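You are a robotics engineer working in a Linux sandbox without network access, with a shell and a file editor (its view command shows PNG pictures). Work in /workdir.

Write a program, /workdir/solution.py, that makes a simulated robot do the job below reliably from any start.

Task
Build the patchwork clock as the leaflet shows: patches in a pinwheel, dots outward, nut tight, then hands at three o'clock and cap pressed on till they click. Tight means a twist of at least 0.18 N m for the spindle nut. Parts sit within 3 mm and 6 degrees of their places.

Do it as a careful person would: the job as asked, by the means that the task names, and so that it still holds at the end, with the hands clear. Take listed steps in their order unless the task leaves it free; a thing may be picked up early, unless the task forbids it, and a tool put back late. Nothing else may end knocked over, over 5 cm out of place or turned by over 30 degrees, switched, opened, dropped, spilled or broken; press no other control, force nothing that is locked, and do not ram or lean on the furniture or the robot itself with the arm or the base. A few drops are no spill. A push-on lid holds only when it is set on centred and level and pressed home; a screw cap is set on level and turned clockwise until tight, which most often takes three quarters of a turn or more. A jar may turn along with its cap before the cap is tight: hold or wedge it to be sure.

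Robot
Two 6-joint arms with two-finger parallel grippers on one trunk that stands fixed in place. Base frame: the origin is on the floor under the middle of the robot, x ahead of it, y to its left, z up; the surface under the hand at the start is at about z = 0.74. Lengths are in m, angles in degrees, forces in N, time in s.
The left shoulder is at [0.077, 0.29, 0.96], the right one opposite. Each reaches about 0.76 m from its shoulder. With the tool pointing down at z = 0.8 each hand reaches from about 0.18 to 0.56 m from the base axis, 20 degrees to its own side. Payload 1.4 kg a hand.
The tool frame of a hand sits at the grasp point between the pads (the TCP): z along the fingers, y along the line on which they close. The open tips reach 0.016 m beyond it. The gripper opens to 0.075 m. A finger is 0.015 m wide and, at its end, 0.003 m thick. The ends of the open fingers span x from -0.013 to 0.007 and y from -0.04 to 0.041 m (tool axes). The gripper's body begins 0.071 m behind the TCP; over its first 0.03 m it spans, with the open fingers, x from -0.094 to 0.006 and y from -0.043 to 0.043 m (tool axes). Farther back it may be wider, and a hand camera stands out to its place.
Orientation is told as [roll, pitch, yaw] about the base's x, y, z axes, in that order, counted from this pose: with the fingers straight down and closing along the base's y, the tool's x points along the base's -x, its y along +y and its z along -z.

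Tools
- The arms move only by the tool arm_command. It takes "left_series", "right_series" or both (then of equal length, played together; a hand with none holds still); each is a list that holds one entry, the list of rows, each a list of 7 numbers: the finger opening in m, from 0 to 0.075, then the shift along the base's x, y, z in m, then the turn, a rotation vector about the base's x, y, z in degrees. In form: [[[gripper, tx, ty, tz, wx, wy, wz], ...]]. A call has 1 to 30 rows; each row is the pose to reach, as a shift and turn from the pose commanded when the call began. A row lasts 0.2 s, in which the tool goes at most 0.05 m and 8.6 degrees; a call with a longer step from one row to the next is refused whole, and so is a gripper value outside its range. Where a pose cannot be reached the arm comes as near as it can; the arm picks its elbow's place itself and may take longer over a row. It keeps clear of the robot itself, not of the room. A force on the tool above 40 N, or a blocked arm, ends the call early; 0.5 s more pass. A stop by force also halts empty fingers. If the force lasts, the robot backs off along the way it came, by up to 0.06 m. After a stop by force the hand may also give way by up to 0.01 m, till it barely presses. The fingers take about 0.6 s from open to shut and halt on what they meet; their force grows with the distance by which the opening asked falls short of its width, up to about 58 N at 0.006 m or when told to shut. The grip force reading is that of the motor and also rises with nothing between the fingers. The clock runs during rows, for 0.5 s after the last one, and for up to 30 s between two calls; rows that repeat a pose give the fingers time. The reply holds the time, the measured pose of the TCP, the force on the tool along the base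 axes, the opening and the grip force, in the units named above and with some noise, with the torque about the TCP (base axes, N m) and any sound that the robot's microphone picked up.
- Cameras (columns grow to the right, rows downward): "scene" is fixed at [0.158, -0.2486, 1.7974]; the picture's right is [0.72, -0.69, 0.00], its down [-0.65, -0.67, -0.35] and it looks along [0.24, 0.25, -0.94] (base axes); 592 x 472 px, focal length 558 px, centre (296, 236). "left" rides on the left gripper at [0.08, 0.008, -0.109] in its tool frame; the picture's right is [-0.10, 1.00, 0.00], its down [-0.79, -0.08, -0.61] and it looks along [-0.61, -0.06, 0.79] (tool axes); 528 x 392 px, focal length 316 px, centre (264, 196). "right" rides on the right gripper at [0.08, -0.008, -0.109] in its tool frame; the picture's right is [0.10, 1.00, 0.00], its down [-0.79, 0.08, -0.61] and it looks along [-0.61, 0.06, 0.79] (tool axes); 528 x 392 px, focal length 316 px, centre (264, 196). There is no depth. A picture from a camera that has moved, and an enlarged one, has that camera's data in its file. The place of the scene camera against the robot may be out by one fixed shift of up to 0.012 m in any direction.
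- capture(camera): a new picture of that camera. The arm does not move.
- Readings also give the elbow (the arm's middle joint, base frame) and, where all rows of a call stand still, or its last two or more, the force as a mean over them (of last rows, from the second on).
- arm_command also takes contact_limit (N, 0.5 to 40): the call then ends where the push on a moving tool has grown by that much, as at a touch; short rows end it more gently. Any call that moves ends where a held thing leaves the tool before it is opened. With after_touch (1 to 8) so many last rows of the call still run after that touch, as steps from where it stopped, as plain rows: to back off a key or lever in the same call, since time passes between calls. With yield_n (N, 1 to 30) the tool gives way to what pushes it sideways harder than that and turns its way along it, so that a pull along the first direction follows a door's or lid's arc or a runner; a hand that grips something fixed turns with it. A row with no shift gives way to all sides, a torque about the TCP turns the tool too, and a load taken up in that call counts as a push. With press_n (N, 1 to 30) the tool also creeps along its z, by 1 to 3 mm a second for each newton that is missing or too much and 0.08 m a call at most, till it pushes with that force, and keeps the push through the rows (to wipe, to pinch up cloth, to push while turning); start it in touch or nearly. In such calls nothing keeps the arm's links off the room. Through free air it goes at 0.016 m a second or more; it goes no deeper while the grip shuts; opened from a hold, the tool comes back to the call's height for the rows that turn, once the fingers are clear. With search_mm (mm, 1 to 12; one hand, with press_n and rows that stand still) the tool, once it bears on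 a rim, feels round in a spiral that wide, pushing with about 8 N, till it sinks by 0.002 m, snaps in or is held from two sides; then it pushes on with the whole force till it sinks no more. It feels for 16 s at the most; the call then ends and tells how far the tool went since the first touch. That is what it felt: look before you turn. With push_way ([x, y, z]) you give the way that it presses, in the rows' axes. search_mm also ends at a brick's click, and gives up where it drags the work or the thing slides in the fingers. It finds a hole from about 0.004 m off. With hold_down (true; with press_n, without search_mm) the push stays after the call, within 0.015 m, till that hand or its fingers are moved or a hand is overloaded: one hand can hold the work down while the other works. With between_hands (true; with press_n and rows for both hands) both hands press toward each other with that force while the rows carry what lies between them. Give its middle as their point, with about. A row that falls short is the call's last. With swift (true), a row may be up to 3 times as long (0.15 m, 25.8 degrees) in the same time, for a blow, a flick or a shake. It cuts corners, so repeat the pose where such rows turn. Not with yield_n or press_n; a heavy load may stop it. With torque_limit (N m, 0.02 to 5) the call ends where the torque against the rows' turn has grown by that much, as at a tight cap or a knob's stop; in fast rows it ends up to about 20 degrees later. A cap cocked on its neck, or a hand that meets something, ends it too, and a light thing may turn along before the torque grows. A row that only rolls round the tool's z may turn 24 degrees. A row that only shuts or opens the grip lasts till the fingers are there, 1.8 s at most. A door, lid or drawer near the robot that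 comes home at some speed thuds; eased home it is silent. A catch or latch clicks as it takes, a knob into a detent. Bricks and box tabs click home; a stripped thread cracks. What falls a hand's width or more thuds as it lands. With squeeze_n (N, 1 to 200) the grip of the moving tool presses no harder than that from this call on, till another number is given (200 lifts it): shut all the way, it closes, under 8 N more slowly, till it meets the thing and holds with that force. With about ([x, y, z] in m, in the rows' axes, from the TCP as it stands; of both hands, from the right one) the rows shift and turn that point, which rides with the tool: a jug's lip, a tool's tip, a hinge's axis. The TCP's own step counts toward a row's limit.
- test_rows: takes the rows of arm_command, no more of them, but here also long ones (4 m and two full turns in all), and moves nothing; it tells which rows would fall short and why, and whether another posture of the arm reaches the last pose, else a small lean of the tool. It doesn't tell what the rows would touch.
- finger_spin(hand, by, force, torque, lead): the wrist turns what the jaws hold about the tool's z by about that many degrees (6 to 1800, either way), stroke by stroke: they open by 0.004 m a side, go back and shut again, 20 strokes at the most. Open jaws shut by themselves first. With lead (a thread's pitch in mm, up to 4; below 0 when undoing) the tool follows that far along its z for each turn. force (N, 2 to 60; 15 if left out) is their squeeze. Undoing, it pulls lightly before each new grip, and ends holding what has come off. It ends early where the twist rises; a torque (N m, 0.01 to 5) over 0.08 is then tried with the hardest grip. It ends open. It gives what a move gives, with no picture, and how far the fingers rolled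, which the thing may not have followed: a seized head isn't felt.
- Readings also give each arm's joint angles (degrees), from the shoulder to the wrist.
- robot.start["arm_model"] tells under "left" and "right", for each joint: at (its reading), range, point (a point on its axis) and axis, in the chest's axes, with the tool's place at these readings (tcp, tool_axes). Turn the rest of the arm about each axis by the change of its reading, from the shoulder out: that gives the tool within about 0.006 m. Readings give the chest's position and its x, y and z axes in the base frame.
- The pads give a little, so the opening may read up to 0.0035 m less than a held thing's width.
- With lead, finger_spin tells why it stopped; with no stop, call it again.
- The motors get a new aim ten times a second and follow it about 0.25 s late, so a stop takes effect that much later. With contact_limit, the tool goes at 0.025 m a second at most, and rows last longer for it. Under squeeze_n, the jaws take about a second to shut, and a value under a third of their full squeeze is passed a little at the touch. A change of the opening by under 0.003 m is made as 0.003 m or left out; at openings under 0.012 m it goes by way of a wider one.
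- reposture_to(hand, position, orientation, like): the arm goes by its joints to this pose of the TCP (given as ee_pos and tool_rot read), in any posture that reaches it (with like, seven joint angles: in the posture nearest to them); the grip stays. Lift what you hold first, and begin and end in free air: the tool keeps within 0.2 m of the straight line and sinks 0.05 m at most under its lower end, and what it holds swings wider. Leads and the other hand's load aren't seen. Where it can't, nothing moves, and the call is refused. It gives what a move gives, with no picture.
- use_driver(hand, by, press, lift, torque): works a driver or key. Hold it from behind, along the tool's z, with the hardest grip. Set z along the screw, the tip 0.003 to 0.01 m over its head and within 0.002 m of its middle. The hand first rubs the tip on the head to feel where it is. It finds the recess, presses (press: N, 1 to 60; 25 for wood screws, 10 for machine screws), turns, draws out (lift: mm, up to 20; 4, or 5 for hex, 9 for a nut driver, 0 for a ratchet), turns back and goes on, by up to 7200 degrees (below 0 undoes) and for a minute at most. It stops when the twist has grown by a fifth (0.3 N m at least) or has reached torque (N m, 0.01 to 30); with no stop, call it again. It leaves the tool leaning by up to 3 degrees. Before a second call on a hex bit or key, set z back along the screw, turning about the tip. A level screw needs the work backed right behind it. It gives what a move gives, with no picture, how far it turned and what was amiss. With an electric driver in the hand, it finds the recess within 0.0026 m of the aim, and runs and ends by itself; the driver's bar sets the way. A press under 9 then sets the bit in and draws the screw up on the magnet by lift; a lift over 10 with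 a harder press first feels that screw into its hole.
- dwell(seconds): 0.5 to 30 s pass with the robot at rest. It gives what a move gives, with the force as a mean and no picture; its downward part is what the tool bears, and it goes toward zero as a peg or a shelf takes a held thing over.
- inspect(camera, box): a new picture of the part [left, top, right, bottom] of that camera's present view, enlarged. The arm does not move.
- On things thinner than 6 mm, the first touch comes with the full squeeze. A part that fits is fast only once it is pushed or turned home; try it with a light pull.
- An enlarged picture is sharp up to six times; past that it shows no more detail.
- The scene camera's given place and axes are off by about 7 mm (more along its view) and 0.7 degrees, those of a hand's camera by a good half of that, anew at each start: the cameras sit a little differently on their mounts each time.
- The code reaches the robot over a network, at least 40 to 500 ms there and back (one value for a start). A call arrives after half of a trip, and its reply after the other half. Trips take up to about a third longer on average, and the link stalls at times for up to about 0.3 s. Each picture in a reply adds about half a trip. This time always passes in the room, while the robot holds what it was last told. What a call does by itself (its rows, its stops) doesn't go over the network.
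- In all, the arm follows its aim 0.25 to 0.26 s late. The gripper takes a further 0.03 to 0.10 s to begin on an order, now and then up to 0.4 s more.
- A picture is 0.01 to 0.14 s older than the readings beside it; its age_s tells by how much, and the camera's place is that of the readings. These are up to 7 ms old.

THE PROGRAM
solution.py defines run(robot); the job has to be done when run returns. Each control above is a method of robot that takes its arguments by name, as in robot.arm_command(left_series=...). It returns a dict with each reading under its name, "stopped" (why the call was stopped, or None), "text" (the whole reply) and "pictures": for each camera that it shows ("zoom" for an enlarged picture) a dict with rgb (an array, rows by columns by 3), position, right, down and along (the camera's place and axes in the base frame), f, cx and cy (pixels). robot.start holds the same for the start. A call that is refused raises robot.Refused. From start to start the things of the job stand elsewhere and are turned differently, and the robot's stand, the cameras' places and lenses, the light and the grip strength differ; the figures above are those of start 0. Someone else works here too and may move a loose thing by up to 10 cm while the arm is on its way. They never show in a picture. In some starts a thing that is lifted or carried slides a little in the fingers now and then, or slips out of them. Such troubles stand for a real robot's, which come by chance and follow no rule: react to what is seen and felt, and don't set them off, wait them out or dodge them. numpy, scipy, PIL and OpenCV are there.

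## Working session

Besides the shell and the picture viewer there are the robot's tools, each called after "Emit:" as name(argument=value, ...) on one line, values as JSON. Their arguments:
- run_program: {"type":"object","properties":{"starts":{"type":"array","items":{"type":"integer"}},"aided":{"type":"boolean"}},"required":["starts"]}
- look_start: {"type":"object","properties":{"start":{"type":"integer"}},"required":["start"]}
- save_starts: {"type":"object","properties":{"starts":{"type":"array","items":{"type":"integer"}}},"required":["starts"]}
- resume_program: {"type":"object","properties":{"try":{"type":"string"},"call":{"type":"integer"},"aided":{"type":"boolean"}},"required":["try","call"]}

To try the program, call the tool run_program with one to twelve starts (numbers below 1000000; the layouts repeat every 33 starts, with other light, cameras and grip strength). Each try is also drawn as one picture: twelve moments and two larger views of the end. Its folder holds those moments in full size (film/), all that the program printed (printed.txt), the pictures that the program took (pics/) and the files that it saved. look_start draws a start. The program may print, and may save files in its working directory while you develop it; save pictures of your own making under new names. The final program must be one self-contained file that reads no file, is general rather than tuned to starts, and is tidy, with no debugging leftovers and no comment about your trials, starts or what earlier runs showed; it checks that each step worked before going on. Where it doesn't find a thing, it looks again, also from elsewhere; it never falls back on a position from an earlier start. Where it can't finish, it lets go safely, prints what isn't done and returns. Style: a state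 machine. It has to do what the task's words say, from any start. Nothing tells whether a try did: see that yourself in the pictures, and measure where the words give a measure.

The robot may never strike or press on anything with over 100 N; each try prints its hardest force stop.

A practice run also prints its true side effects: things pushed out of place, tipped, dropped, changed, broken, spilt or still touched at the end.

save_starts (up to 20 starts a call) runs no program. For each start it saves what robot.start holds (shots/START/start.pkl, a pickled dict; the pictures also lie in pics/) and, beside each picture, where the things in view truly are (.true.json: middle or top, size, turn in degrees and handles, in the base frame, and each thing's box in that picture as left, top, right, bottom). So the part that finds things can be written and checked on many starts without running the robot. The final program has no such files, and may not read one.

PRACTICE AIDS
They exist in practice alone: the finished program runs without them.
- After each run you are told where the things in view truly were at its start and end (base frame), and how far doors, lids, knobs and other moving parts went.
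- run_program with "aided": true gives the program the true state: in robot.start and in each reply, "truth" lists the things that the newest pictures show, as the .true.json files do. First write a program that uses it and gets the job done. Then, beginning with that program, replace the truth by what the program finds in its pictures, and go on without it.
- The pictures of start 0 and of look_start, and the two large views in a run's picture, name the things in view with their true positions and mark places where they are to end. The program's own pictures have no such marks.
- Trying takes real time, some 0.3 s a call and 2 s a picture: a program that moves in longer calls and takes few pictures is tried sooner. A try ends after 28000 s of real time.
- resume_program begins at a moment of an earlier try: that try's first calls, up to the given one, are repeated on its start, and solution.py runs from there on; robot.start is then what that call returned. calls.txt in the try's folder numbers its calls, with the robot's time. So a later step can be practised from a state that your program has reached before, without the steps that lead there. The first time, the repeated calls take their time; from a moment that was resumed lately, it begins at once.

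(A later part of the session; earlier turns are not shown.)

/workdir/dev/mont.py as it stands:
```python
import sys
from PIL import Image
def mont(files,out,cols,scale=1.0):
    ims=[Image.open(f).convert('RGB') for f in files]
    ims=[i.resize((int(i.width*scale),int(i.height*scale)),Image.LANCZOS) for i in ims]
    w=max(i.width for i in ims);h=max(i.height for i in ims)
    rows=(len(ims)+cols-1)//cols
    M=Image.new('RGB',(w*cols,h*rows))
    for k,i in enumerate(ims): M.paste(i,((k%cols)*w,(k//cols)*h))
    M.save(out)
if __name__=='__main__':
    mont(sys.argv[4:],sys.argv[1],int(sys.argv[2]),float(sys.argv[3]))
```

```bash
cd /workdir; rm -rf runs/00* runs/01* runs/02[0-8]_* runs/030_*/pics runs/031_*/pics; df -h /workdir | tail -1; for r in runs/034_* runs/029_*; do echo $r $(grep "TRUE square" $r/trace.txt | grep -v "centre square before" | sed 's/ *TRUE square//; s/clock [-0-9.]* //; s/before //; s/\.00//' | tr '\n' ';'); done | cut -c1-400; dev/tr 034_start28 1020 1300 "" 190 | grep -v "steer" | head -120
```

```text
/dev/vda        252G   26G   56G  32% /
runs/034_start19 [347] 1 strip 3 insert;[774] 0 yellow patch insert;[936] -2 nut lower;[1010] -3 nut regrip;[1080] -2 nut screw;[1130] -3 nut release;
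runs/034_start20 [312] 0 strip 2 insert;[463] 1 strip 4 insert;[799] 2 blue patch insert;[908] 3 nut lower;[980] 2 nut screw;[1074] 3 nut screw;[1090] 2 nut tighten;
runs/034_start21 [258] 1 strip 1 insert;[264] 2 strip 1 align;[337] 1 strip 2 insert;[446] 0 strip 4 align;[830] 1 blue patch insert;
runs/034_start22 [293] 3 strip 1 insert;[391] 0 strip 2 insert;
runs/034_start23 [387] 0 strip 3 insert;[986] -1 nut release;
runs/034_start25 [343] 0 strip 1 insert;[435] -1 strip 2 insert;[526] 0 strip 3 align;[621] -1 strip 4 release;[875] 0 blue patch insert;[1042] 1 nut screw;[1213] -1 nut release;
runs/034_start26 [347] 0 strip 3 insert;[395] 1 strip 4 align;[578] 0 teal patch insert;[1611] -1 nut tighten;
runs/034_start27 [313] 1 strip 1 insert;[479] 0 strip 3 release;[820] 3 blue patch insert;[952] 2 nut regrip;[966] 3 nut screw;[1016] 2 nut screw;[1140] 3 nut regrip;[1190] 2 nut release;[1196] 1 nut choose;
runs/034_start28 [358] 0 strip 1 insert;[1060] 4 nut lower;[1200] -8 nut tighten;[1211] -9 nut regrip;[1223] -8 nut screw;[1248] -7 nut tighten;[1263] -9 nut regrip;
runs/034_start29 [288] 1 strip 1 lower;[335] 0 strip 2 insert;[341] 1 strip 2 align;[385] 0 strip 3 lower;[1026] -1 nut choose;
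runs/034_start30 [279] 1 strip 1 insert;[354] -1 strip 2 insert;[372] 0 strip 2 align;[453] -1 strip 3 align;[658] 0 red patch release;[726] -1 teal patch align;[1017] 0 nut screw;[1035] -1 nut screw;[1049] 0 nut regrip;[1061] -1 nut screw;[1159] 0 nut screw;
runs/034_start31 [305] 1 strip 1 insert;[398] 0 strip 2 insert;[1173] -1 nut screw;[1296] 0 nut tighten;[1300] -1 nut release;
runs/029_start0 [305] 0 strip 1 insert;[499] 1 strip 3 insert;[581] 0 strip 4 insert;[717] -5 teal patch insert;[1295] -1 nut screw;[1297] -4 nut tighten;[1299] -3 nut release;
runs/029_start1 [397] -1 strip 3 insert;[516] 1 red patch insert;[674] 0 yellow patch insert;[846] -3 blue patch insert;[1181] 2 nut screw;[1240] 1 nut release;
runs/029_start12 [326] 0 strip 2 insert;[453] 1 strip 4 insert;[841] 0 nut screw;[1004] -1 nut choose;
runs/029_start14 [277] 1 strip 1 align;[438] 0 strip 3 lower;[946] 1 nut insert;[1124] 0 nut tighten;[1129] -1 nut release;
runs/029_start16 [374] 0 strip 3 insert;[446] -1 strip 4 insert;[505] 0 red patch insert;[1166] -1 nut choose;
runs/029_start2 [286] 0 strip 1 insert;[373] -1 strip 2 align;[440] 0 strip 3 insert;[527] -1 strip 4 insert;[1087] 0 nut tighten;
runs/029_start3 [312] 1 strip 1 insert;[481] 0 strip 3 insert;
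runs/029_start4 [269] 0 strip 1 insert;[1068] -1 nut release;
runs/029_start5 [329] 0 strip 1 insert;[952] -3 nut insert;[958] -4 nut screw;
runs/029_start6 [274] 0 strip 1 insert;[803] 1 blue patch insert;[1077] 0 nut screw;
runs/029_start7 [1047] -1 nut screw;[1082] 0 nut choose;
runs/029_start8 [338] -1 strip 2 insert;[1095] -2 nut release;
[1022] approach 0.82 [0. -0. 0. 0. 0. 0.] [0.63 -5.06 -0.91 -0.16 0.1 -0.] 0.00
[1022] STATE pick t 1036.70
[1037] held 0.82 0.79 [0.51 -0.05 -0.7 -0.01 0.6 0.] w 24.40
[1037] STATE carry t 1049.20
[1037] seating left 0.35 open 41.57 [0. 0. 18.]
[1037] STATE bring t 1049.20
[1040] held 0.83 0.80 [0.35 0.04 -0.5 0.13 0.41 -0.03] w 24.40
[1042] held 0.84 0.80 [0.04 0. -0.06 0.04 0.01 -0.01] w 24.40
[1042] STATE align t 1054.30
[1042] seat [0.05 -1.47 -53.29 -0.18 -0.9 0.] ledge 37.00 gap 16.29 aside 1.95 F [-1.1 0.3 0.4]
[1044] seat [0.18 -2.9 -38.1 -0.43 -0.53 0.] ledge 37.00 gap 1.10 aside 3.42 F [0.1 -0.6 -1.3]
[1046] seat [-1.09 0.82 -38.01 0.35 -0.31 0.] ledge 37.00 gap 1.01 aside 0.53 F [1.8 -0.3 0.6]
[1046] STATE insert t 1058.20
[1047] sank 1.01 2 [-0.02 0.49 -0.02 0.09 0.09 0.] [-1.23 0.73 -3.9] [-1.3 0.5 0.6]
[1049] held 0.83 0.80 [-0.11 -0.05 0.14 0.08 -0.21 -0.02] w 24.40
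[1050] insert [-0.02 0.39 -34.02 0.32 -0.61 -0.] gap -2.98 depth 0.00 sight [0.57 -0.4 -0.71]
[1050] STATE align t 1061.20
[1050] seat [-0.02 0.39 -34.02 0.32 -0.61 -0.] ledge 21.00 gap 13.02 aside 0.80 F [-4.7 2.1 -0.5]
[1052] seat [-1.44 -0.35 -24.88 0.15 -0.68 0.] ledge 21.00 gap 3.88 aside 0.93 F [1.6 -1.3 -0.2]
[1054] seat [-0.45 0.16 -22.75 0.24 -1.08 -0.] ledge 21.00 gap 1.75 aside 0.51 F [-3.8 2.2 -1.3]
[1054] STATE insert t 1064.30
[1055] sank 1.75 2 [-0.05 0.7 0.12 0.02 0.01 0.01] [-2.45 0.75 -6.24] [-1.8 0.7 1.6]
[1057] held 0.78 0.70 [-0.25 0.02 0.3 0.25 -0.07 -0.06] w 24.40
[1058] insert [1.11 -0.52 -16.78 0.18 -1.79 0.] gap -4.22 depth 0.00 sight [0.56 -0.39 -0.73]
[1058] STATE align t 1067.30
[1058] seat [1.11 -0.52 -16.78 0.18 -1.79 0.] ledge 10.50 gap 6.28 aside 2.24 F [-0.3 -0.1 -0.7]
[1060] seat [1.39 -0.81 -8.88 0.03 -0.85 -0.] ledge 10.50 gap -1.62 aside 1.12 F [6.8 -2.9 0.]
[1060] STATE lower t 1069.50
[1060] TRUE square 4.00 clock -90.00 nut before lower
[1060] lower [1.39 -0.81 -8.88 0.03 -0.85 -0.]
[1062] sank 1 4 [0.05 0.13 -0.08 0.15 -0. -0.01] [-0.39 0.64 -0.75] [-2.4 0.8 6.1]
[1064] held 0.83 0.61 [-1.46 0. -0.23 -0.27 0.02 0.06] w 23.00
[1065] lower [0.22 -0.11 -9.44 -0.22 -0.71 0.]
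[1065] STATE screw t 1073.70
[1066] stroke 1 [-25.01 57.49 56.03 72.53 -11.71 -108.7] lag [0.1 2.4 -0.29 0.77 1.33 -1.14] [-7.5 2.6 3.5] [-0.12 0.15 0.07] w 23.00 dp [-0.61 2.15 -1.48]
[1066] STATE regrip t 1082.10
[1073] nut 0.74 [-0.12 0.4 26.59] 26.99 0.72 clock [499.25 87.51 769.7] -1.48
[1084] STATE screw t 1106.20
[1086] stroke 2 [-24.49 57.25 56.49 71.92 -14. -106.7] lag [0.08 2.5 -0.47 1.15 1.4 -1.68] [-9. 2.8 3.1] [-0.09 0.04 0.09] w 24.20 dp [0.11 2.03 -1.87]
[1086] STATE regrip t 1116.80
[1093] nut 0.74 [-0.1 -0.01 25.92] 25.88 0.58 clock [498.76 87.99 769.53] -1.47
[1106] STATE screw t 1142.60
[1108] stroke 3 [-24.54 57.38 56.62 71.53 -13.63 -106.78] lag [0.17 2.6 -0.61 1.28 1.49 -1.72] [-8.8 3.2 2.] [-0.11 0.16 0.06] w 24.70 dp [-0.36 0.84 -1.69]
[1108] STATE regrip t 1153.10
[1115] nut 0.72 [-0.18 -0.09 25.19] 25.05 0.59 clock [499.66 88.19 769.43] -1.47
[1120] STATE screw t 1173.30
[1122] stroke 4 [-24.27 57.81 56.12 72.02 -14.19 -107.1] lag [0.17 2.31 -0.09 0.78 1.67 -1.41] [-8.4 2.1 3.] [0.19 0.27 0.09] w 22.90 dp [-0.84 -0.05 -1.78]
[1122] STATE regrip t 1185.80
[1129] nut 0.69 [-0.16 0.17 24.2] 24.33 0.77 clock [499.05 87.44 769.63] -1.49
[1134] STATE screw t 1205.70
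[1136] stroke 5 [-24.35 57.85 56. 72.07 -13.89 -107.1] lag [-0. 2.4 -0.29 0.92 1.5 -1.16] [-8.5 1.1 3.3] [0.06 0.19 0.13] w 24.40 dp [-0.17 1.16 -1.89]
[1136] STATE regrip t 1217.80
[1143] nut 0.74 [-0.15 0.33 23.18] 23.49 0.70 clock [499.69 87.85 769.57] -1.42
[1154] STATE screw t 1242.10
[1156] stroke 6 [-24.41 57.34 57.21 70.99 -13.89 -107.01] lag [0.12 2.7 -0.89 1.47 1.42 -1.35] [-7.5 3.1 4.] [0.04 0.26 0.08] w 24.60 dp [-0.12 1.36 -2.01]
[1156] STATE regrip t 1254.20
[1163] nut 0.76 [-0.25 -0.1 22.75] 22.57 0.60 clock [499.91 87.99 769.61] -1.43
[1168] STATE screw t 1274.40
[1170] stroke 7 [-24.32 57.83 56.33 71.61 -13.91 -107.11] lag [0.11 2.75 -0.9 1.45 1.4 -1.54] [-9.1 2.9 4.4] [-0.08 0.16 0.08] w 22.90 dp [-0.63 0.4 -1.67]
[1170] STATE regrip t 1286.70
[1177] nut 0.70 [-0.12 0.31 21.43] 21.74 0.62 clock [499.78 87.97 769.47] -1.48
[1182] STATE screw t 1307.10
[1184] stroke 8 [-24.44 58.37 55.88 72. -14.02 -107.] lag [0.1 2.34 -0.2 0.82 1.72 -1.56] [-9.5 2.6 3.2] [-0.08 -0.08 0.1] w 24.40 dp [-1.72 -1.43 -1.96]
[1184] STATE regrip t 1318.90
[1191] nut 0.75 [-0.1 0.33 20.62] 20.94 0.75 clock [498.81 87.51 769.65] -1.59
[1198] STATE screw t 1340.70
[1199] KEY stopped in row 21 (left hand) the torque grew by the amount asked; the commanded pose is now the measured one
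[1199] TEXT stopped in row 21 (left hand): the torque grew by the amount asked; the commanded pose is now the measured one
[1200] stroke stopped 9 [-24.52 51.13 70.62 45.3 -2.61 -10.38] [-0.09 -0.02 0.05]
[1200] STATE tighten t 1349.20
[1200] TRUE square -8.00 clock -90.00 nut before tighten
[1201] tighten -11.60 0.28 lag [0.23 4.17 2.06 1.41 -1.48 -2.45] [-6.3 2.8 9.8] w 24.60
[1202] tighten -13.22 0.39 lag [0.38 1.94 2.47 0.06 -1.4 -2.78] [5.4 -3.1 10.4] w 24.60
[1203] tighten -16.60 0.12 lag [-0.2 4.52 1.4 1.98 -1.08 -1.34] [-6.2 2. 10.2] w 24.40
[1204] tighten -18.40 0.13 lag [0.39 1.85 2.57 -0.08 -1.11 -1.5] [5.3 -3.1 10.3] w 24.40
[1205] tighten -20.60 0.17 lag [-0.24 4.71 1.04 2.3 -1.07 -1.26] [-6.2 1.8 10.8] w 24.40
[1206] tighten -22.31 0.13 lag [0.37 1.53 3.15 -0.68 -1.07 -1.5] [5. -3.2 10.1] w 24.40
[1207] tighten -24.22 0.18 lag [-0.19 1.68 0.79 2.68 -1.16 -1.56] [0. -0.5 6.3] w 24.40
[1208] tighten -26.39 0.12 lag [0.42 4.73 0.54 2.66 -1.01 -1.35] [-7. 2.3 9.9] w 24.40
[1209] tighten -28.49 0.21 lag [-0.29 1.73 0.54 2.56 -1.01 -1.21] [-2. 0.9 5.2] w 24.40
[1210] tighten -30.31 0.15 lag [0.43 4.95 0.56 2.58 -1.04 -1.37] [-6.4 1. 11.] w 24.40
[1210] STATE screw t 1359.10
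[1211] stroke 10 [-24.72 59.42 54.64 73.73 -14.4 -109.8] lag [-0.19 2.83 -0.6 0.51 1.83 -1.62] [-11.1 4.3 3.6] [-0.29 -0.46 0.12] w 22.90 dp [-3.75 -1.77 1.02]
[1211] STATE regrip t 1362.70
[1211] TRUE square -9.00 clock -90.00 nut before regrip
[1218] nut 0.67 [-0.08 -0.44 19.91] 19.44 0.67 clock [496.25 87.5 769.5] -1.78
[1223] STATE screw t 1382.40
[1223] TRUE square -8.00 clock -90.00 nut before screw
[1225] stroke 11 [-24.59 57.6 57.88 70.68 -14.01 -107.39] lag [-0.17 2.49 -0.42 1.02 1.76 -1.3] [-8.8 2.6 3.] [0.08 0.13 0.06] w 23.90 dp [-0.47 0.71 -2.07]
[1225] STATE regrip t 1394.80
[1232] nut 0.79 [-0.24 0.3 18.93] 19.19 0.23 clock [496.37 87.32 769.66] -1.85
[1245] STATE screw t 1420.60
[1247] KEY stopped in row 4 (left hand) the torque grew by the amount asked; the commanded pose is now the measured one
[1247] TEXT stopped in row 4 (left hand): the torque grew by the amount asked; the commanded pose is now the measured one
[1248] stroke stopped 12 [-24.38 53.82 64.83 59.22 -14.79 -78.71] [0.01 -0.06 0.02]
[1248] STATE tighten t 1435.00
[1248] TRUE square -7.00 clock -90.00 nut before tighten
[1249] tighten -79.71 0.34 lag [0.25 4.91 0.77 1.79 -1.28 -2.74] [-6.3 2.3 10.1] w 24.70
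[1250] tighten -82.31 0.29 lag [0.25 1.65 0.46 1.87 -0.8 -2.22] [0.4 -1.1 3.7] w 24.60
[1251] tighten -84.60 0.21 lag [-0.29 4.61 1.26 1.19 1.6 -2.02] [-5.3 1.9 11.1] w 24.40
[1252] tighten -87.30 0.13 lag [0.28 1.82 2.22 1.96 -0.96 -1.41] [7.8 -3.3 9.7] w 24.30
[1253] tighten -89.69 0.09 lag [-0.28 4.57 1.25 0.86 1.48 -1.1] [-6.6 2.7 11.] w 24.10
[1254] tighten -91.91 0.04 lag [0.24 1.73 2.37 -1.28 -1.06 -0.96] [5.2 -2.9 9.2] w 23.90
[1255] tighten -94.50 -0.03 lag [-0.38 4.96 0.51 1.33 1.41 -0.46] [-5.9 1.8 10.8] w 23.50
[1256] tighten -96.41 0.02 lag [0.22 1.59 0.42 1.33 -1.15 -0.64] [-1.2 -0.3 4.7] w 23.10
[1257] tighten -97.90 0.15 lag [-0.41 4.74 0.93 0.92 1.42 -1.23] [-5.5 2.3 10.] w 23.10
[1258] tighten -99.60 0.25 lag [-0.02 1.49 0.59 1.15 -1.08 -1.61] [-4.2 0.2 3.7] w 23.00
[1259] tighten -101.19 0.22 lag [-0.31 4.59 0.4 1.36 1.43 -2.11] [-7. 3.7 9.3] w 23.00
[1260] tighten -103.30 0.26 lag [0.27 4.69 1.01 0.77 -1.02 -2.07] [-6.4 2.3 9.6] w 23.00
[1261] tighten -105.41 0.23 lag [-0.34 1.87 2.01 1.56 1.53 -2.04] [8.9 -3.9 8.7] w 23.00
[1262] tighten -107.20 0.24 lag [0.24 5.08 0.22 1.36 -0.75 -2.33] [-6.7 1.3 10.2] w 23.00
[1263] tighten -109.50 0.29 lag [-0.38 4.84 0.64 0.96 1.58 -2.1] [-6.7 2.7 10.6] w 23.00
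[1263] STATE regrip t 1449.80
[1263] TRUE square -9.00 clock -90.00 nut before regrip
[1270] nut 0.71 [-0.25 0.05 18.46] 18.44 0.65 clock [496.02 86.74 769.47] -1.43
[1291] STATE screw t 1482.20
[1292] KEY stopped in row 3 (left hand) the torque grew by the amount asked; the commanded pose is now the measured one
[1292] TEXT stopped in row 3 (left hand): the torque grew by the amount asked; the commanded pose is now the measured one
[1293] stroke stopped 13 [-24.3 55.21 61.78 66.97 13.5 101.71] [0.1 0.05 -0.07]
[1293] STATE tighten t 1483.90
```

```bash
cd /workdir; cat src/b_shapes.py | sed -n 120,244p
```

```text
        self.outline_symmetry, self.face = outline_symmetry, at_height(np.array(list(itertools.product(*across))), z)
        self.printed = Hull.prism(outline, z - 1, z + 1).distance(self.face) < 0
        return self.mark(outline, z, LIGHT_INSIDE)

    def edge_on(self, T):
        """Whether a camera at the origin sees the shape's level faces as mere lines."""
        return abs(unit(T[:3, 3]) @ T[:3, 2]) < 0.2

    def visible_edges(self, T):
        """Points, tangents, outward directions, kinds, weights and glossiness, for a camera at the origin."""
        eye = inv(T)[:3, 3]
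        point, tangent, a, b = (self.edges[:, i:i + 3] for i in range(0, 12, 3))
        rounding, kind, weight, owner = self.edges[:, 12:].T
        sight = unit(eye - point)
        front_a, front_b = (a * sight).sum(1), (b * sight).sum(1)
        solid = kind == OUTLINE
        crease = solid & (np.minimum(front_a, front_b) > 0.15)
        keep = np.where(solid, crease | (front_a * front_b < 0), front_b > 0.15)
        across = unit(np.cross(tangent, sight))
        across *= np.sign((across * (a + b)).sum(1))[:, None]
        point = point + np.where(crease[:, None], unit(a + b), across) * rounding[:, None]
        glossy = (kind <= CREASE) & (front_b > 0) & (b[:, 2] != 0)
        rows = [np.c_[point, tangent, np.where((solid & ~crease)[:, None], across, a), np.where(crease, CREASE, kind),
                      np.where(crease, 0.4, 1) * weight, owner, glossy][keep]]
        flank_weight = 6 if self.bladed and self.edge_on(T) else 1
        for radius, bottom, top, piece in self.drums:
            if norm(eye[:2]) > 1.5 * radius:
                for side in (-1, 1):
                    out = rz(side * math.acos(radius / norm(eye[:2])) / DEG) @ unit(eye * (1, 1, 0))
                    rows.append([[*(out * radius + Z * z), *Z, *out, OUTLINE, flank_weight, piece, 0]
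                                 for z in np.linspace(bottom, top, 7)[1:-1]])
        rows = np.vstack(rows)
        point = apply(T, rows[:, :3])
        keep = rows[:, 10] > 0
        if len(self.pieces) > 1:
            rays, distance = unit(point), norm(point, axis=1)
            for i, piece in enumerate(self.pieces):
                hit = np.where(rows[:, 11] == i, np.inf, piece.moved(T).entry(rays, 0.2))
                keep &= hit > distance
                if self.labels[i] == BODY:
                    keep &= np.isinf(hit) | (rows[:, 9] != OUTLINE)
        rows, R = rows[keep], T[:3, :3]
        return point[keep], rows[:, 3:6] @ R.T, rows[:, 6:9] @ R.T, rows[:, 9], rows[:, 10], rows[:, 12]


def patch_shape(colour):
    """The cream half lies on the side of +y and -x."""
    shape = Shape(colour, 2.5).bulk(rectangle(14.5, 14.5), -6, 0).block(rectangle(28.05, 28.05), 0, 18, 1.1)
    return shape.light_print(rectangle(27, 27)[:3], 18.25, 90)


def strip_shape():
    """The dot lies toward +x."""
    shape = Shape("brown").bulk(rectangle(14.5, 5.5), -6, 0).block(rectangle(28, 11.3), 0, 8.1, 1.2)
    return shape.light_print(circle(5.05, 20, 19), 8.5, 180)


def square_shape():
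    shape = Shape("green", 1.3).block(rectangle(11.3, 11.3), 0, 18, 0.8)
    return shape.mark(circle(5.65), 18, DARK_INSIDE, 0.6).mark(circle(5.65), 0, DARK_INSIDE, 0.6, -1)


def nut_shape():
    return Shape("brass", 1.0, 0.2).ring(12.8, 9).bore(5.53, 9, 1.5)


def cap_shape():
    shape = Shape("red", 0.7).drum(6.8, 7, 10.05, (6.8, 7, 0, 1), (6.8, 10.05, 0, 62))
    shape.edge_colour = "glossy red"
    return shape.ring(6.99, 7).mark(circle(1.9, 12), 0, DARK_INSIDE, 1, -1)


def hand_shape(radius, hole, widest, width, tip):
    """The blade leaves the foot of the hub toward +x."""
    blade = [(radius - 2, 2.9), (radius - 2, -2.9), (widest, -width), (tip, 0), (widest, width)]
    return Shape("black", 1.0, bladed=True).block(np.array(blade), 0.16, 1.88, 0).ring(radius, 9).bore(hole, 9, 0.8)


def clock_shape():
    """The origin is at the spindle's foot, and x points to twelve o'clock."""
    shape = Shape("wood", 5.0).bulk(rectangle(12, 15, 94), -12, -6)
    shape.bulk(circle(5, 8), 0, 28.5).bulk(circle(3.2, 8), 28.5, SPINDLE_TOP)
    shape.solids = shape.pieces + [Hull.prism(rectangle(82, 82), -12, -0.6)]
    shape.block(rectangle(82.1, 82.1), -12, 4.5, 0.8, 0.3)
    for quarter in range(4):
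        R = rz(90 * quarter)[:2, :2].T
        shape.solids.append(Hull.prism(rectangle(6, 82, 76) @ R, 0, 4.5))
        shape.mark(rectangle(15.25, 15.25, PITCH, PITCH) @ R, 0, DARK_INSIDE, 0.8)
        shape.mark(rectangle(15.25, 6.2, PITCH) @ R, 0, DARK_INSIDE, 0.8)
    shape.mark(rectangle(70, 70), 4.5, DARK_INSIDE, 0.3)
    for x, y, z in RIM_DOTS:
        shape.mark(circle(2.45, 10, x, y), z, DARK_INSIDE, 2)
    return shape


def fingers_shape(opening):
    """The outlines of the fingers that their own camera sees, in the tool's frame."""
    shape = Shape("black", 0.8)
    lines = [((6.5, 2.66, 14), (6.5, 7.41, -12.55), Y, 1), ((6.5, 7.41, -12.55), (6.5, 16.77, -35), Y, 0.5),
             ((-7.38, 0, 14), (-37.73, 0, -30), -Y, 0.3), ((5.5, 0, 15.8), (5.5, 2.45, 15.8), X, 8)]
    for mirror, (a, b, out, weight) in itertools.product([(1, 1, 1), (1, -1, 1)], lines):
        shape.line((a + Y * opening / 2) * mirror, (b + Y * opening / 2) * mirror, out * mirror, X, 0,
                   DARK_INSIDE, weight)
    return shape


# Height along the tool's z, rear edge along its x and thickness, for sections through a finger.
FINGER_SECTIONS = [(15.8, -5, 2.7), (-12.5, -28, 7.8), (-30, -45, 15.5), (-42, -63, 23), (-48, -88, 36),
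                   (-71, -90, 41)]
FINGER_FRONT = 6.5


def finger_hulls(side):
    rings = [[(x, side * y, z) for x in (rear, FINGER_FRONT) for y in (0, thick)]
             for z, rear, thick in FINGER_SECTIONS]
    return [Hull(a + b, black=True) for a, b in zip(rings, rings[1:])]


FINGERS = {side: finger_hulls(side) for side in (-1, 1)}
PALM = Hull.prism(rectangle(50, 48, -44), -90, -57, black=True)


def gripper_hulls(opening, T=np.eye(4)):
    return [PALM.moved(T)] + [hull.moved(T @ pose(p=Y * side * opening / 2))
                              for side in (-1, 1) for hull in FINGERS[side]]
```

```bash
cd /workdir; cat dev/dm.py; ls runs/034_start28/dbg | awk -F_ '$1>=1185 && $1<=1225' | tr '\n' ' '; dev/tr 034_start28 1184 1200 "" 190; dev/tr 034_start28 975 1000 "RESULT" 190
```

```text
import sys,glob,os
from mont import mont
# dm.py rundir from to [pattern] [step]
d=glob.glob('/workdir/runs/'+sys.argv[1])[0];a,b=int(sys.argv[2]),int(sys.argv[3]);pat=sys.argv[4] if len(sys.argv)>4 else ''
F=[f for f in sorted(glob.glob(d+'/dbg/*.jpg')) if a<=int(os.path.basename(f).split('_')[0])<=b and pat in os.path.basename(f)]
n=int(sys.argv[5]) if len(sys.argv)>5 else 9
if len(F)>n: F=[F[round(i*(len(F)-1)/(n-1))] for i in range(n)]
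mont(F,'/workdir/dev/m1.png',3 if n<=9 else 4,1.0 if n<=9 else .75)
1190_74_clock.jpg 1191_75_nut.jpg 1193_76_clock.jpg 1195_77_clock.jpg 1197_78_clock.jpg 1217_79_clock.jpg 1218_80_nut.jpg 1220_81_clock.jpg 1222_82_clock.jpg [1184] stroke 8 [-24.44 58.37 55.88 72. -14.02 -107.] lag [0.1 2.34 -0.2 0.82 1.72 -1.56] [-9.5 2.6 3.2] [-0.08 -0.08 0.1] w 24.40 dp [-1.72 -1.43 -1.96]
[1184] STATE regrip t 1318.90
[1191] nut 0.75 [-0.1 0.33 20.62] 20.94 0.75 clock [498.81 87.51 769.65] -1.59
[1193] steer [-2.35 0.37 -2.2 -0.2 0.81 -0.23]
[1195] steer [-0.89 0.82 -1.37 -0.02 0.46 -0.15]
[1197] steer [0.33 0.23 -0.35 -0.12 0.27 -0.19]
[1198] STATE screw t 1340.70
[1199] KEY stopped in row 21 (left hand) the torque grew by the amount asked; the commanded pose is now the measured one
[1199] TEXT stopped in row 21 (left hand): the torque grew by the amount asked; the commanded pose is now the measured one
[1200] stroke stopped 9 [-24.52 51.13 70.62 45.3 -2.61 -10.38] [-0.09 -0.02 0.05]
[1200] STATE tighten t 1349.20
[1200] TRUE square -8.00 clock -90.00 nut before tighten
[975] RESULT blue patch True 0.89 0.87 [-0.41 -0.53 1.35 -0.15 0.55 0.17]
[979] RESULT centre square True 0.63 0.51 [0.3 0.27 -0.15 -0.18 -0.83 -1.41]
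[980] RESULT strip 1 True 0.94 0.62 [-0.3 0.37 0.76 0.32 0.26 -0.38]
[981] RESULT strip 2 False 0.54 0.62 [-2.67 1.89 6.7 8.17 -2.91 4.41]
[982] RESULT strip 3 True 0.95 0.49 [0.21 -0.11 0.33 -0.18 0.11 -0.45]
[983] RESULT strip 4 True 0.95 0.43 [0.74 -0.13 -0.99 0.09 0.48 -0.23]
[984] RESULT red patch True 0.90 0.84 [-0.36 -0.17 0.27 0.11 0.13 -0.03]
[985] RESULT teal patch True 0.67 0.71 [-0.62 0.96 2.04 1.03 -1.47 0.81]
[986] RESULT yellow patch True 0.68 0.87 [-0.27 0.8 1.44 0.08 -0.58 -0.03]
[987] RESULT blue patch True 0.73 0.65 [-0.29 -0.11 0.85 -0.46 0.01 -0.13]
[991] RESULT strip 2 True 0.61 0.39 [0.54 0.31 0.44 -0.93 1.29 2.5]
```

```bash
cd /workdir; cat src/d_arm.py
```

```text
from c_vision import *  #DEV


# ---------------------------------------------------------------- the arms

LOWEST = np.array([-120, -80, 24, -85, -85, -115])
HIGHEST = np.array([120, 112, 168, 85, 85, 115])
# The lead that keeps a joint sliding, and the least one-row pulse that moves it; forward, then backward.
FRICTION = np.array([[0.55, 1.6, 0.85, 1.4, 1.3, 0.9], [0.55, 2.0, 1.2, 1.35, 1.3, 0.95]])
BREAKAWAY = np.array([[0.9, 2.5, 1.3, 1.4, 1.6, 1.1], [0.9, 3.1, 1.5, 1.3, 1.6, 1.1]])
PULSE_GAIN = np.array([0.55, 0.85, 0.85, 0.45, 0.5, 0.55])
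STIFFNESS = np.array([80, 80, 80, 10, 10, 10]) * DEG
WIDE_OPEN = 75.0


class Trouble(Exception):
    """A step did not work."""


class Stopped(Trouble):
    """A move was ended early by what the arm felt."""


def linkage(side, q):
    """A point on each joint's axis, the axes, and the tool's pose."""
    R1 = rz(q[0])
    R2 = R1 @ ry(q[1])
    R3 = R2 @ ry(q[2] - 90)
    R4 = R3 @ ry(q[3] - 90)
    R5 = R4 @ rx(q[4])
    R = R5 @ rz(q[5]) @ DOWN
    points = np.cumsum([(60, 300 * side, 960), R1[:, 0] * 20, R2[:, 2] * 264, R3 @ (245, 0, 60),
                        R4[:, 2] * -74, (0, 0, 0), R @ (44, 0, 166.3)], axis=0)
    return points[:6], np.array([Z, R1[:, 1], R1[:, 1], R1[:, 1], R4[:, 0], R5[:, 2]]), pose(R, points[6])


def forward(side, q):
    return linkage(side, q)[2]


def inverse(side, T):
    """The joint angles that give a pose of the tool, or None if it is too far away."""
    upper, fore = 264, math.hypot(245, 60)
    wrist = T[:3, 3] - T[:3, :3] @ (44, 0, 166.3) - (60, 300 * side, 960)
    swing = math.atan2(wrist[1], wrist[0]) / DEG
    M = rz(-swing) @ T[:3, :3] @ DOWN
    pitch = math.atan2(M[0, 2], M[2, 2])
    out, up = math.hypot(*wrist[:2]) + 74 * math.sin(pitch) - 20, wrist[2] + 74 * math.cos(pitch)
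    bend = (out ** 2 + up ** 2 - upper ** 2 - fore ** 2) / (2 * upper * fore)
    if abs(bend) > 1:
        return None
    bend = math.acos(bend)
    shoulder = math.atan2(out, up) - math.atan2(fore * math.sin(bend), upper + fore * math.cos(bend))
    elbow = bend + math.atan2(60, 245)
    return np.array([swing * DEG, shoulder, elbow, pitch + math.pi - shoulder - elbow,
                     math.atan2(-M[1, 2], math.hypot(M[1, 0], M[1, 1])), math.atan2(M[1, 0], M[1, 1])]) / DEG


def jacobian(side, q, point):
    points, axes, _ = linkage(side, q)
    return np.c_[np.cross(axes, point - points) * DEG, axes].T


def camera_pose(picture):
    u, _, v = np.linalg.svd(np.array([picture["right"], picture["down"], picture["along"]]).T)
    return pose(u @ v, np.array(picture["position"]) * 1000)


class Arm:
    """One arm, steered joint by joint so that each joint's friction can be allowed for."""

    def __init__(self, robot, name):
        self.robot, self.name, self.side = robot, name, 1 if name == "left" else -1
        self.friction, self.breakaway = FRICTION.copy(), BREAKAWAY.copy()
        self.offsets, self.boost, self.bracing = np.zeros(6), np.zeros(6), {-1: 0.0, 0: 0.0, 1: 0.0}
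        self.opening, self.clicked = WIDE_OPEN, False
        self._read(robot.start)
        self.aim, self.first_picture = self.q, robot.start["pictures"][name]
        self.mount = inv(self.tool) @ camera_pose(self.first_picture)
        self.rest = inverse(self.side, pose(DOWN, (250, 400 * self.side, 970)))

    def _read(self, reply):
        def reading(key):
            return np.array(reply[f"{self.name}_{key}"], float)

        roll, pitch, yaw = reading("tool_rot")
        T = pose(rz(yaw) @ ry(pitch) @ rx(roll) @ DOWN, reading("ee_pos") * 1000)
        q = (np.delete(reading("joint angles"), 2) - (0, 0, 0, 0, 90, 0)) * (-self.side, 1, 1, 1, self.side, self.side)
        J = jacobian(self.side, q, T[:3, 3])
        self.q = q + np.linalg.solve(J.T @ J + 4 * np.eye(6), J.T @ step_between(forward(self.side, q), T))
        self.width, self.twist = 1000 * float(reading("grip_width")), reading("ft_torque")[2]
        self.force, self.torque = reading("ft_force"), reading("ft_torque")  #DEV
        self.clicked |= any(sound in str(reply.get("heard")) for sound in ("snap", "click"))
        heard(self, reply)  #DEV

    @property
    def tool(self):
        return self.tool_at(self.q)

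    @property
    def camera(self):
        return self.tool @ self.mount

    def tool_at(self, q):
        return forward(self.side, q + self.offsets)

    def joints_for(self, T):
        q = inverse(self.side, T)
        if q is None or (q - self.offsets < LOWEST).any() or (q - self.offsets > HIGHEST).any():
            return None
        return q - self.offsets

    def jacobian(self, point):
        return jacobian(self.side, self.q + self.offsets, point)

    def lead_for(self, point, force, q):
        """How far the joints' aims must lead at some angles to push a point down with a force."""
        return -force / 1000 / DEG * jacobian(self.side, q + self.offsets, point)[2] / STIFFNESS

    def drag(self, direction):
        return np.where(direction > 0, *self.friction) * np.clip(direction / 0.03, -1, 1)

    def synchronise(self):
        """Aims the arm at where it stands, so that the aim is known."""
        T = forward(self.side, self.q)
        R = T[:3, :3] @ DOWN
        angles = [math.atan2(R[2, 1], R[2, 2]) / DEG, -math.asin(R[2, 0]) / DEG, math.atan2(R[1, 0], R[0, 0]) / DEG]
        self.aim = self.q
        self._read(self.robot.reposture_to(hand=self.name, position=(T[:3, 3] / 1000).tolist(), orientation=angles))

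    def spaced(self, start, targets, pace=44.0, turn_pace=7.8):
        """The targets, with rows put between them so that none is too long."""
        rows = []
        for target in targets:
            step = np.abs(target - start).max() / 15
            for q in (start, target):
                speed = jacobian(self.side, q, forward(self.side, q)[:3, 3]) @ (target - start)
                step = max(step, norm(speed[:3]) / pace, norm(speed[3:]) / turn_pace)
            rows += list(np.linspace(start, target, int(step) + 2)[1:])
            start = target
        return rows

    def play(self, aims, **options):
        """Aims the joints at each of the given angles in turn, a row each."""
        aims = self.spaced(self.aim, np.clip(aims, LOWEST - 3, HIGHEST + 3))
        while aims:
            start, rows = forward(self.side, self.aim), []
            while aims and len(rows) < 30 and not (rows and norm(rows[-1][4:]) > 165):
                self.aim = aims.pop(0)
                step = step_between(start, forward(self.side, self.aim))
                rows.append([self.opening / 1000, *(step[:3] / 1000).tolist(), *step[3:].tolist()])
            reply = self.robot.arm_command(**{f"{self.name}_series": [rows]}, **options)
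            self._read(reply)
            if reply["stopped"] or "out of reach" in reply["text"]:
                self.synchronise()
                aims = self.spaced(self.aim, aims)
            if reply["stopped"]:
                raise Stopped(f"the {self.name} arm was stopped: {reply['stopped']}")

    def sinking(self, point):
        """How a point that rides with the tool moves for each millimetre that the shoulder alone lowers it."""
        way = self.jacobian(point)[:3, 1]
        return way / -way[2]

    def sink(self, point, depth, force):
        """Lowers a point from the shoulder by a depth, pushes with a force and eases off; tells how far it sank."""
        before, shoulder, rate = self.q, np.eye(6)[1], self.jacobian(point)[2]
        start, lead = before + self.drag(shoulder), self.lead_for(point, force, before)
        end = start - shoulder * depth / rate[1]
        self.play([*np.linspace(start, end, 3), *np.linspace(end, end + lead, 4 + int(force / 6))[1:], end + lead])
        note("  sank", depth, force, self.q - before, self.jacobian(point)[:3] @ (self.q - before), self.force)  #DEV
        self.play([self.q])
        return rate @ (before - self.q)

    def circling(self, point, step, count):
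        """Joint angles that take the tool clockwise round and down a thread through a point, as far as it can go."""
        path, tool = [], shifted(self.tool, -point)
        for turned in step * np.arange(1, count + 1):
            q = self.joints_for(pose(rz(-turned), point - Z * THREAD_LEAD * turned / 360) @ tool)
            if q is None or (q < LOWEST + 4).any():
                break
            path.append(q)
        return path

    def bear_along(self, path, point, force, **options):
        """Moves through joint angles while pushing a point down; the push stays."""
        steps = np.diff(path, axis=0, prepend=[self.q])
        aims = [q + self.drag(step) + self.lead_for(point, force, q) for q, step in zip(path, steps)]
        self.play(aims + aims[-1:], **options)

    def glide(self, targets, pace=30.0, free=True):
        """Moves through joint targets with a lead against friction, which moves in free air refine."""
        path = np.array(self.spaced(self.q, targets, pace, 6.5))
        steps = np.diff(path, axis=0, prepend=[self.q])
        aims = [q + self.drag(step) for q, step in zip(path, steps)]
        q0 = self.q  #DEV
        self.play([self.q + 0.7 * self.drag(steps[0])] + aims + [aims[-1], path[-1]])
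        moved("glide", self, q0, path, self.friction.copy(), free)  #DEV
        if free:
            for joint in np.flatnonzero(np.abs(steps[-3:].sum(0)) * (np.abs(steps[-1]) > 0.1) > 1):
                way = int(steps[-1, joint] < 0)
                self.friction[way, joint] += 0.25 * np.clip((path[-1] - self.q)[joint] * (1 - 2 * way), -0.6, 0.6)
            self.friction = np.clip(self.friction, 0.4 * FRICTION, 1.8 * FRICTION)

    def line_to(self, T, pace=12.0, free=True):
        start = self.tool
        step = step_between(start, T)
        shares = np.linspace(0, 1, int(max(norm(step[:3]) / pace, norm(step[3:]) / 6)) + 2)[1:]
        path = [inverse(self.side, stepped(start, step * share)) for share in shares]
        if any(q is None for q in path):
            raise Trouble("a straight move is out of reach")
        self.glide([q - self.offsets for q in path], pace * 1.2, free)

    def nudge(self, change, free=True):
        """Moves joints by less than their dead bands, with a pulse of one row."""
        start, sign = self.q, np.sign(change) * (np.abs(change) > 0.025)
        boost = np.maximum(self.boost * sign, 0) * (not free)
        pulse = sign * (np.where(sign > 0, *self.breakaway) + boost + np.abs(change) / PULSE_GAIN)
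        # A jerk of the shoulder shakes a stretched elbow loose, unless that is braced against it.
        pulse[2] += self.bracing[sign[1]]
        self.play([start, start + pulse, start + change])
        if not sign[2]:
            self.bracing[sign[1]] = np.clip(pulse[2] - 0.4 * np.clip(self.q[2] - start[2], -1.2, 1.2), -1, 1)
        self.boost = sign * np.minimum(boost + 0.3, 1.2) * ((self.q - start) * sign < 0.3 * np.abs(change))
        moved("nudge", self, start, change, self.breakaway.copy(), free)  #DEV
        if free:
            for joint in np.flatnonzero(sign):
                short = (start + change - self.q)[joint] * sign[joint] / PULSE_GAIN[joint]
                self.breakaway[int(sign[joint] < 0), joint] += 0.5 * np.clip(short, -0.6, 0.6)
            self.breakaway = np.clip(self.breakaway, 0.5 * BREAKAWAY, 1.9 * BREAKAWAY)

    def correct(self, point, error, tolerance, free=True):
        """Moves a point that rides with the tool by a small step, with the finest joints that will do."""
        if norm(error[:3]) > 10 or norm(error[3:]) > 5:
            self.line_to(stepped(pose(p=point), error) @ shifted(self.tool, -point), 8, free)
            return
        J, wanted = self.jacobian(point) / tolerance[:, None], error / tolerance
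        for joints in ([3, 4], [3, 4, 5], [0, 3, 4, 5], [1, 3, 4], [1, 3, 4, 5], [0, 1, 3, 4, 5], list(range(6))):
            change, A = np.zeros(6), J[:, joints]
            change[joints] = np.linalg.solve(A.T @ A + 0.01 * np.eye(len(joints)), A.T @ wanted)
            if np.abs(J @ change - wanted).max() < 0.85:
                break
        if np.abs(change).max() > 1.5:
            self.glide([self.q + change], 8, free)
        else:
            self.nudge(change, free)

    def open_to(self, opening):
        self.opening = min(opening, WIDE_OPEN)
        self.play([self.q] * 3)

    def grip(self, squeeze):
        self.opening, self.clicked = 0.0, False
        self.play([self.q] * 7, squeeze_n=squeeze)

    def _view(self, picture):
        return View(picture, self.camera, gripper_hulls(self.width, inv(self.mount)))

    def shows(self, points):
        return self._view(self.first_picture).shows(points)

    def look(self):
        return self._view(self.robot.capture(camera=self.name)["pictures"][self.name])

    def zoom(self, points, margin):
        """An enlarged picture that holds some points of the room and a margin round them."""
        full, points = self.first_picture, apply(inv(self.camera), points)
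        centre = np.array([full["cx"], full["cy"]])
        pixels = full["f"] * points[:, :2] / np.maximum(points[:, 2:], 1) + centre
        half = np.ptp(pixels, axis=0) / 2 + margin * full["f"] / max(points[:, 2].mean(), 1)
        half = centre * np.clip((half / centre).max(), 1 / 6, 1)
        middle = np.clip((pixels.min(0) + pixels.max(0)) / 2, half, 2 * centre - half)
        box = [round(value) for value in (*(middle - half), *(middle + half))]
        return self._view(self.robot.inspect(camera=self.name, box=box)["pictures"]["zoom"])


def fit_offsets(arms, sightings):
    """Sets the joint offsets and camera tilts with which all sightings of the clock agree; gives the misfit."""
    tips = pose(p=15 * Z)

    def settings(x, arm):
        own = x[4:].reshape(2, 9)[arms.index(arm)]
        return own[:6], tips @ pose(turn(own[6:])) @ inv(tips) @ arm.mount

    def residuals(x):
        clock, rows = pose(rz(x[3]), x[:3] + CLOCK_FLOOR * Z), []
        for arm, q, T in sightings:
            offsets, mount = settings(x, arm)
            rows += list(step_between(clock, forward(arm.side, q + offsets) @ mount @ T) * (1, 1, 1, 4, 4, 4))
        return np.r_[rows, x[2] / 0.3, x[4:] / np.tile([2] * 6 + [0.4] * 3, 2)]

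    if any(sum(seen is arm for seen, _, _ in sightings) < 2 for arm in arms):
        raise Trouble("too few views of the clock")
    arm, q, T = sightings[0]
    first = arm.tool_at(q) @ arm.mount @ T
    result = least_squares(residuals, np.r_[first[:2, 3], 0, yaw_of(first), np.zeros(18)], loss="soft_l1", f_scale=2)
    for arm in arms:
        arm.offsets, arm.mount = settings(result.x, arm)
    note("offsets", result.x, result.fun[:6 * len(sightings)].reshape(-1, 6).std(0))  #DEV
    return np.abs(result.fun[:6 * len(sightings)]).max()
```

```bash
cd /workdir; cat dev/picof.py dev/mont.py; ls runs/034_start28/pics | awk -F_ '$1>=1190 && $1<=1215' | tr '\n' ' '; sed -n '1195,1202p' runs/034_start28/calls.txt | cut -c1-200
```

```text
from dv import *
from g_job import *
import json
from PIL import Image
def load(run,call):
    """the View for a call's dbg picture, and the job at the checkpoint before it"""
    d=glob.glob('/workdir/runs/'+run)[0];j=cv2.imread(sorted(glob.glob(f'{d}/dbg/{call:04d}_*'))[0],cv2.IMREAD_REDUCED_COLOR_8).astype(float)
    calls=[l.split()[-1] for l in open(d+'/calls.txt')];first=int(open(d+'/calls.txt').readline().split()[0])
    F=[f for f in sorted(glob.glob(d+'/pics/*.png'),key=lambda f:int(os.path.basename(f).split('_')[0]))]
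    k=len(F)-1-sum(c in('capture','inspect') for c in calls[call-first+1:])
    f=min(F[max(k-2,0):k+3],key=lambda f:np.abs(cv2.resize(cv2.imread(f),j.shape[1::-1],interpolation=cv2.INTER_AREA)-j).mean()+.01*(f!=F[k]))
    p=json.load(open(f[:-4]+'.json'));p['rgb']=np.array(Image.open(f).convert('RGB'))
    cks=sorted(glob.glob(d+'/ck/*.pkl'));job,_=restore([c for c in cks if int(os.path.basename(c)[:4])<=call][-1],None)
    return p,job
def view_of(p,job,name,width=75):
    arm=[a for a in job.arms if a.name==name][0];s=pickle.load(open('/workdir/shots/0/start.pkl','rb'))
    m0=inv(toolp(s,name))@campose(s['pictures'][name]);arm.q=inverse(arm.side,campose(p)@inv(m0));arm.width=width
    return arm._view(p)
import sys
from PIL import Image
def mont(files,out,cols,scale=1.0):
    ims=[Image.open(f).convert('RGB') for f in files]
    ims=[i.resize((int(i.width*scale),int(i.height*scale)),Image.LANCZOS) for i in ims]
    w=max(i.width for i in ims);h=max(i.height for i in ims)
    rows=(len(ims)+cols-1)//cols
    M=Image.new('RGB',(w*cols,h*rows))
    for k,i in enumerate(ims): M.paste(i,((k%cols)*w,(k//cols)*h))
    M.save(out)
if __name__=='__main__':
    mont(sys.argv[4:],sys.argv[1],int(sys.argv[2]),float(sys.argv[3]))
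1191_left.json 1191_left.png 1193_left.json 1193_left.png 1203_left.json 1203_left.png 1204_zoom.json 1204_zoom.png 1206_left.json 1206_left.png 1208_left.json 1208_left.png 1210_left.json 1210_left.png 1212_left.json 1212_left.png 1214_left.json 1214_left.png 1195 1337.0 s capture
1196 1338.4 s arm_command
1197 1338.5 s capture
1198 1340.7 s arm_command
1199 1348.4 s arm_command
1200 1349.2 s reposture_to
1201 1350.4 s arm_command
1202 1351.4 s arm_command
```

```bash
cd /workdir; python3 dev/dm.py 034_start28 1177 1232 nut 6; cd dev; python3 - <<'E'
from mont import mont
import glob
d='/workdir/runs/034_start28/dbg/'
F=[glob.glob(d+p)[0] for p in ('1073*nut*','1177*nut*','1191*nut*','1197*','1218*nut*','1232*nut*')]
mont(F,'m1.png',3)
E
```

```text
(no output)
```

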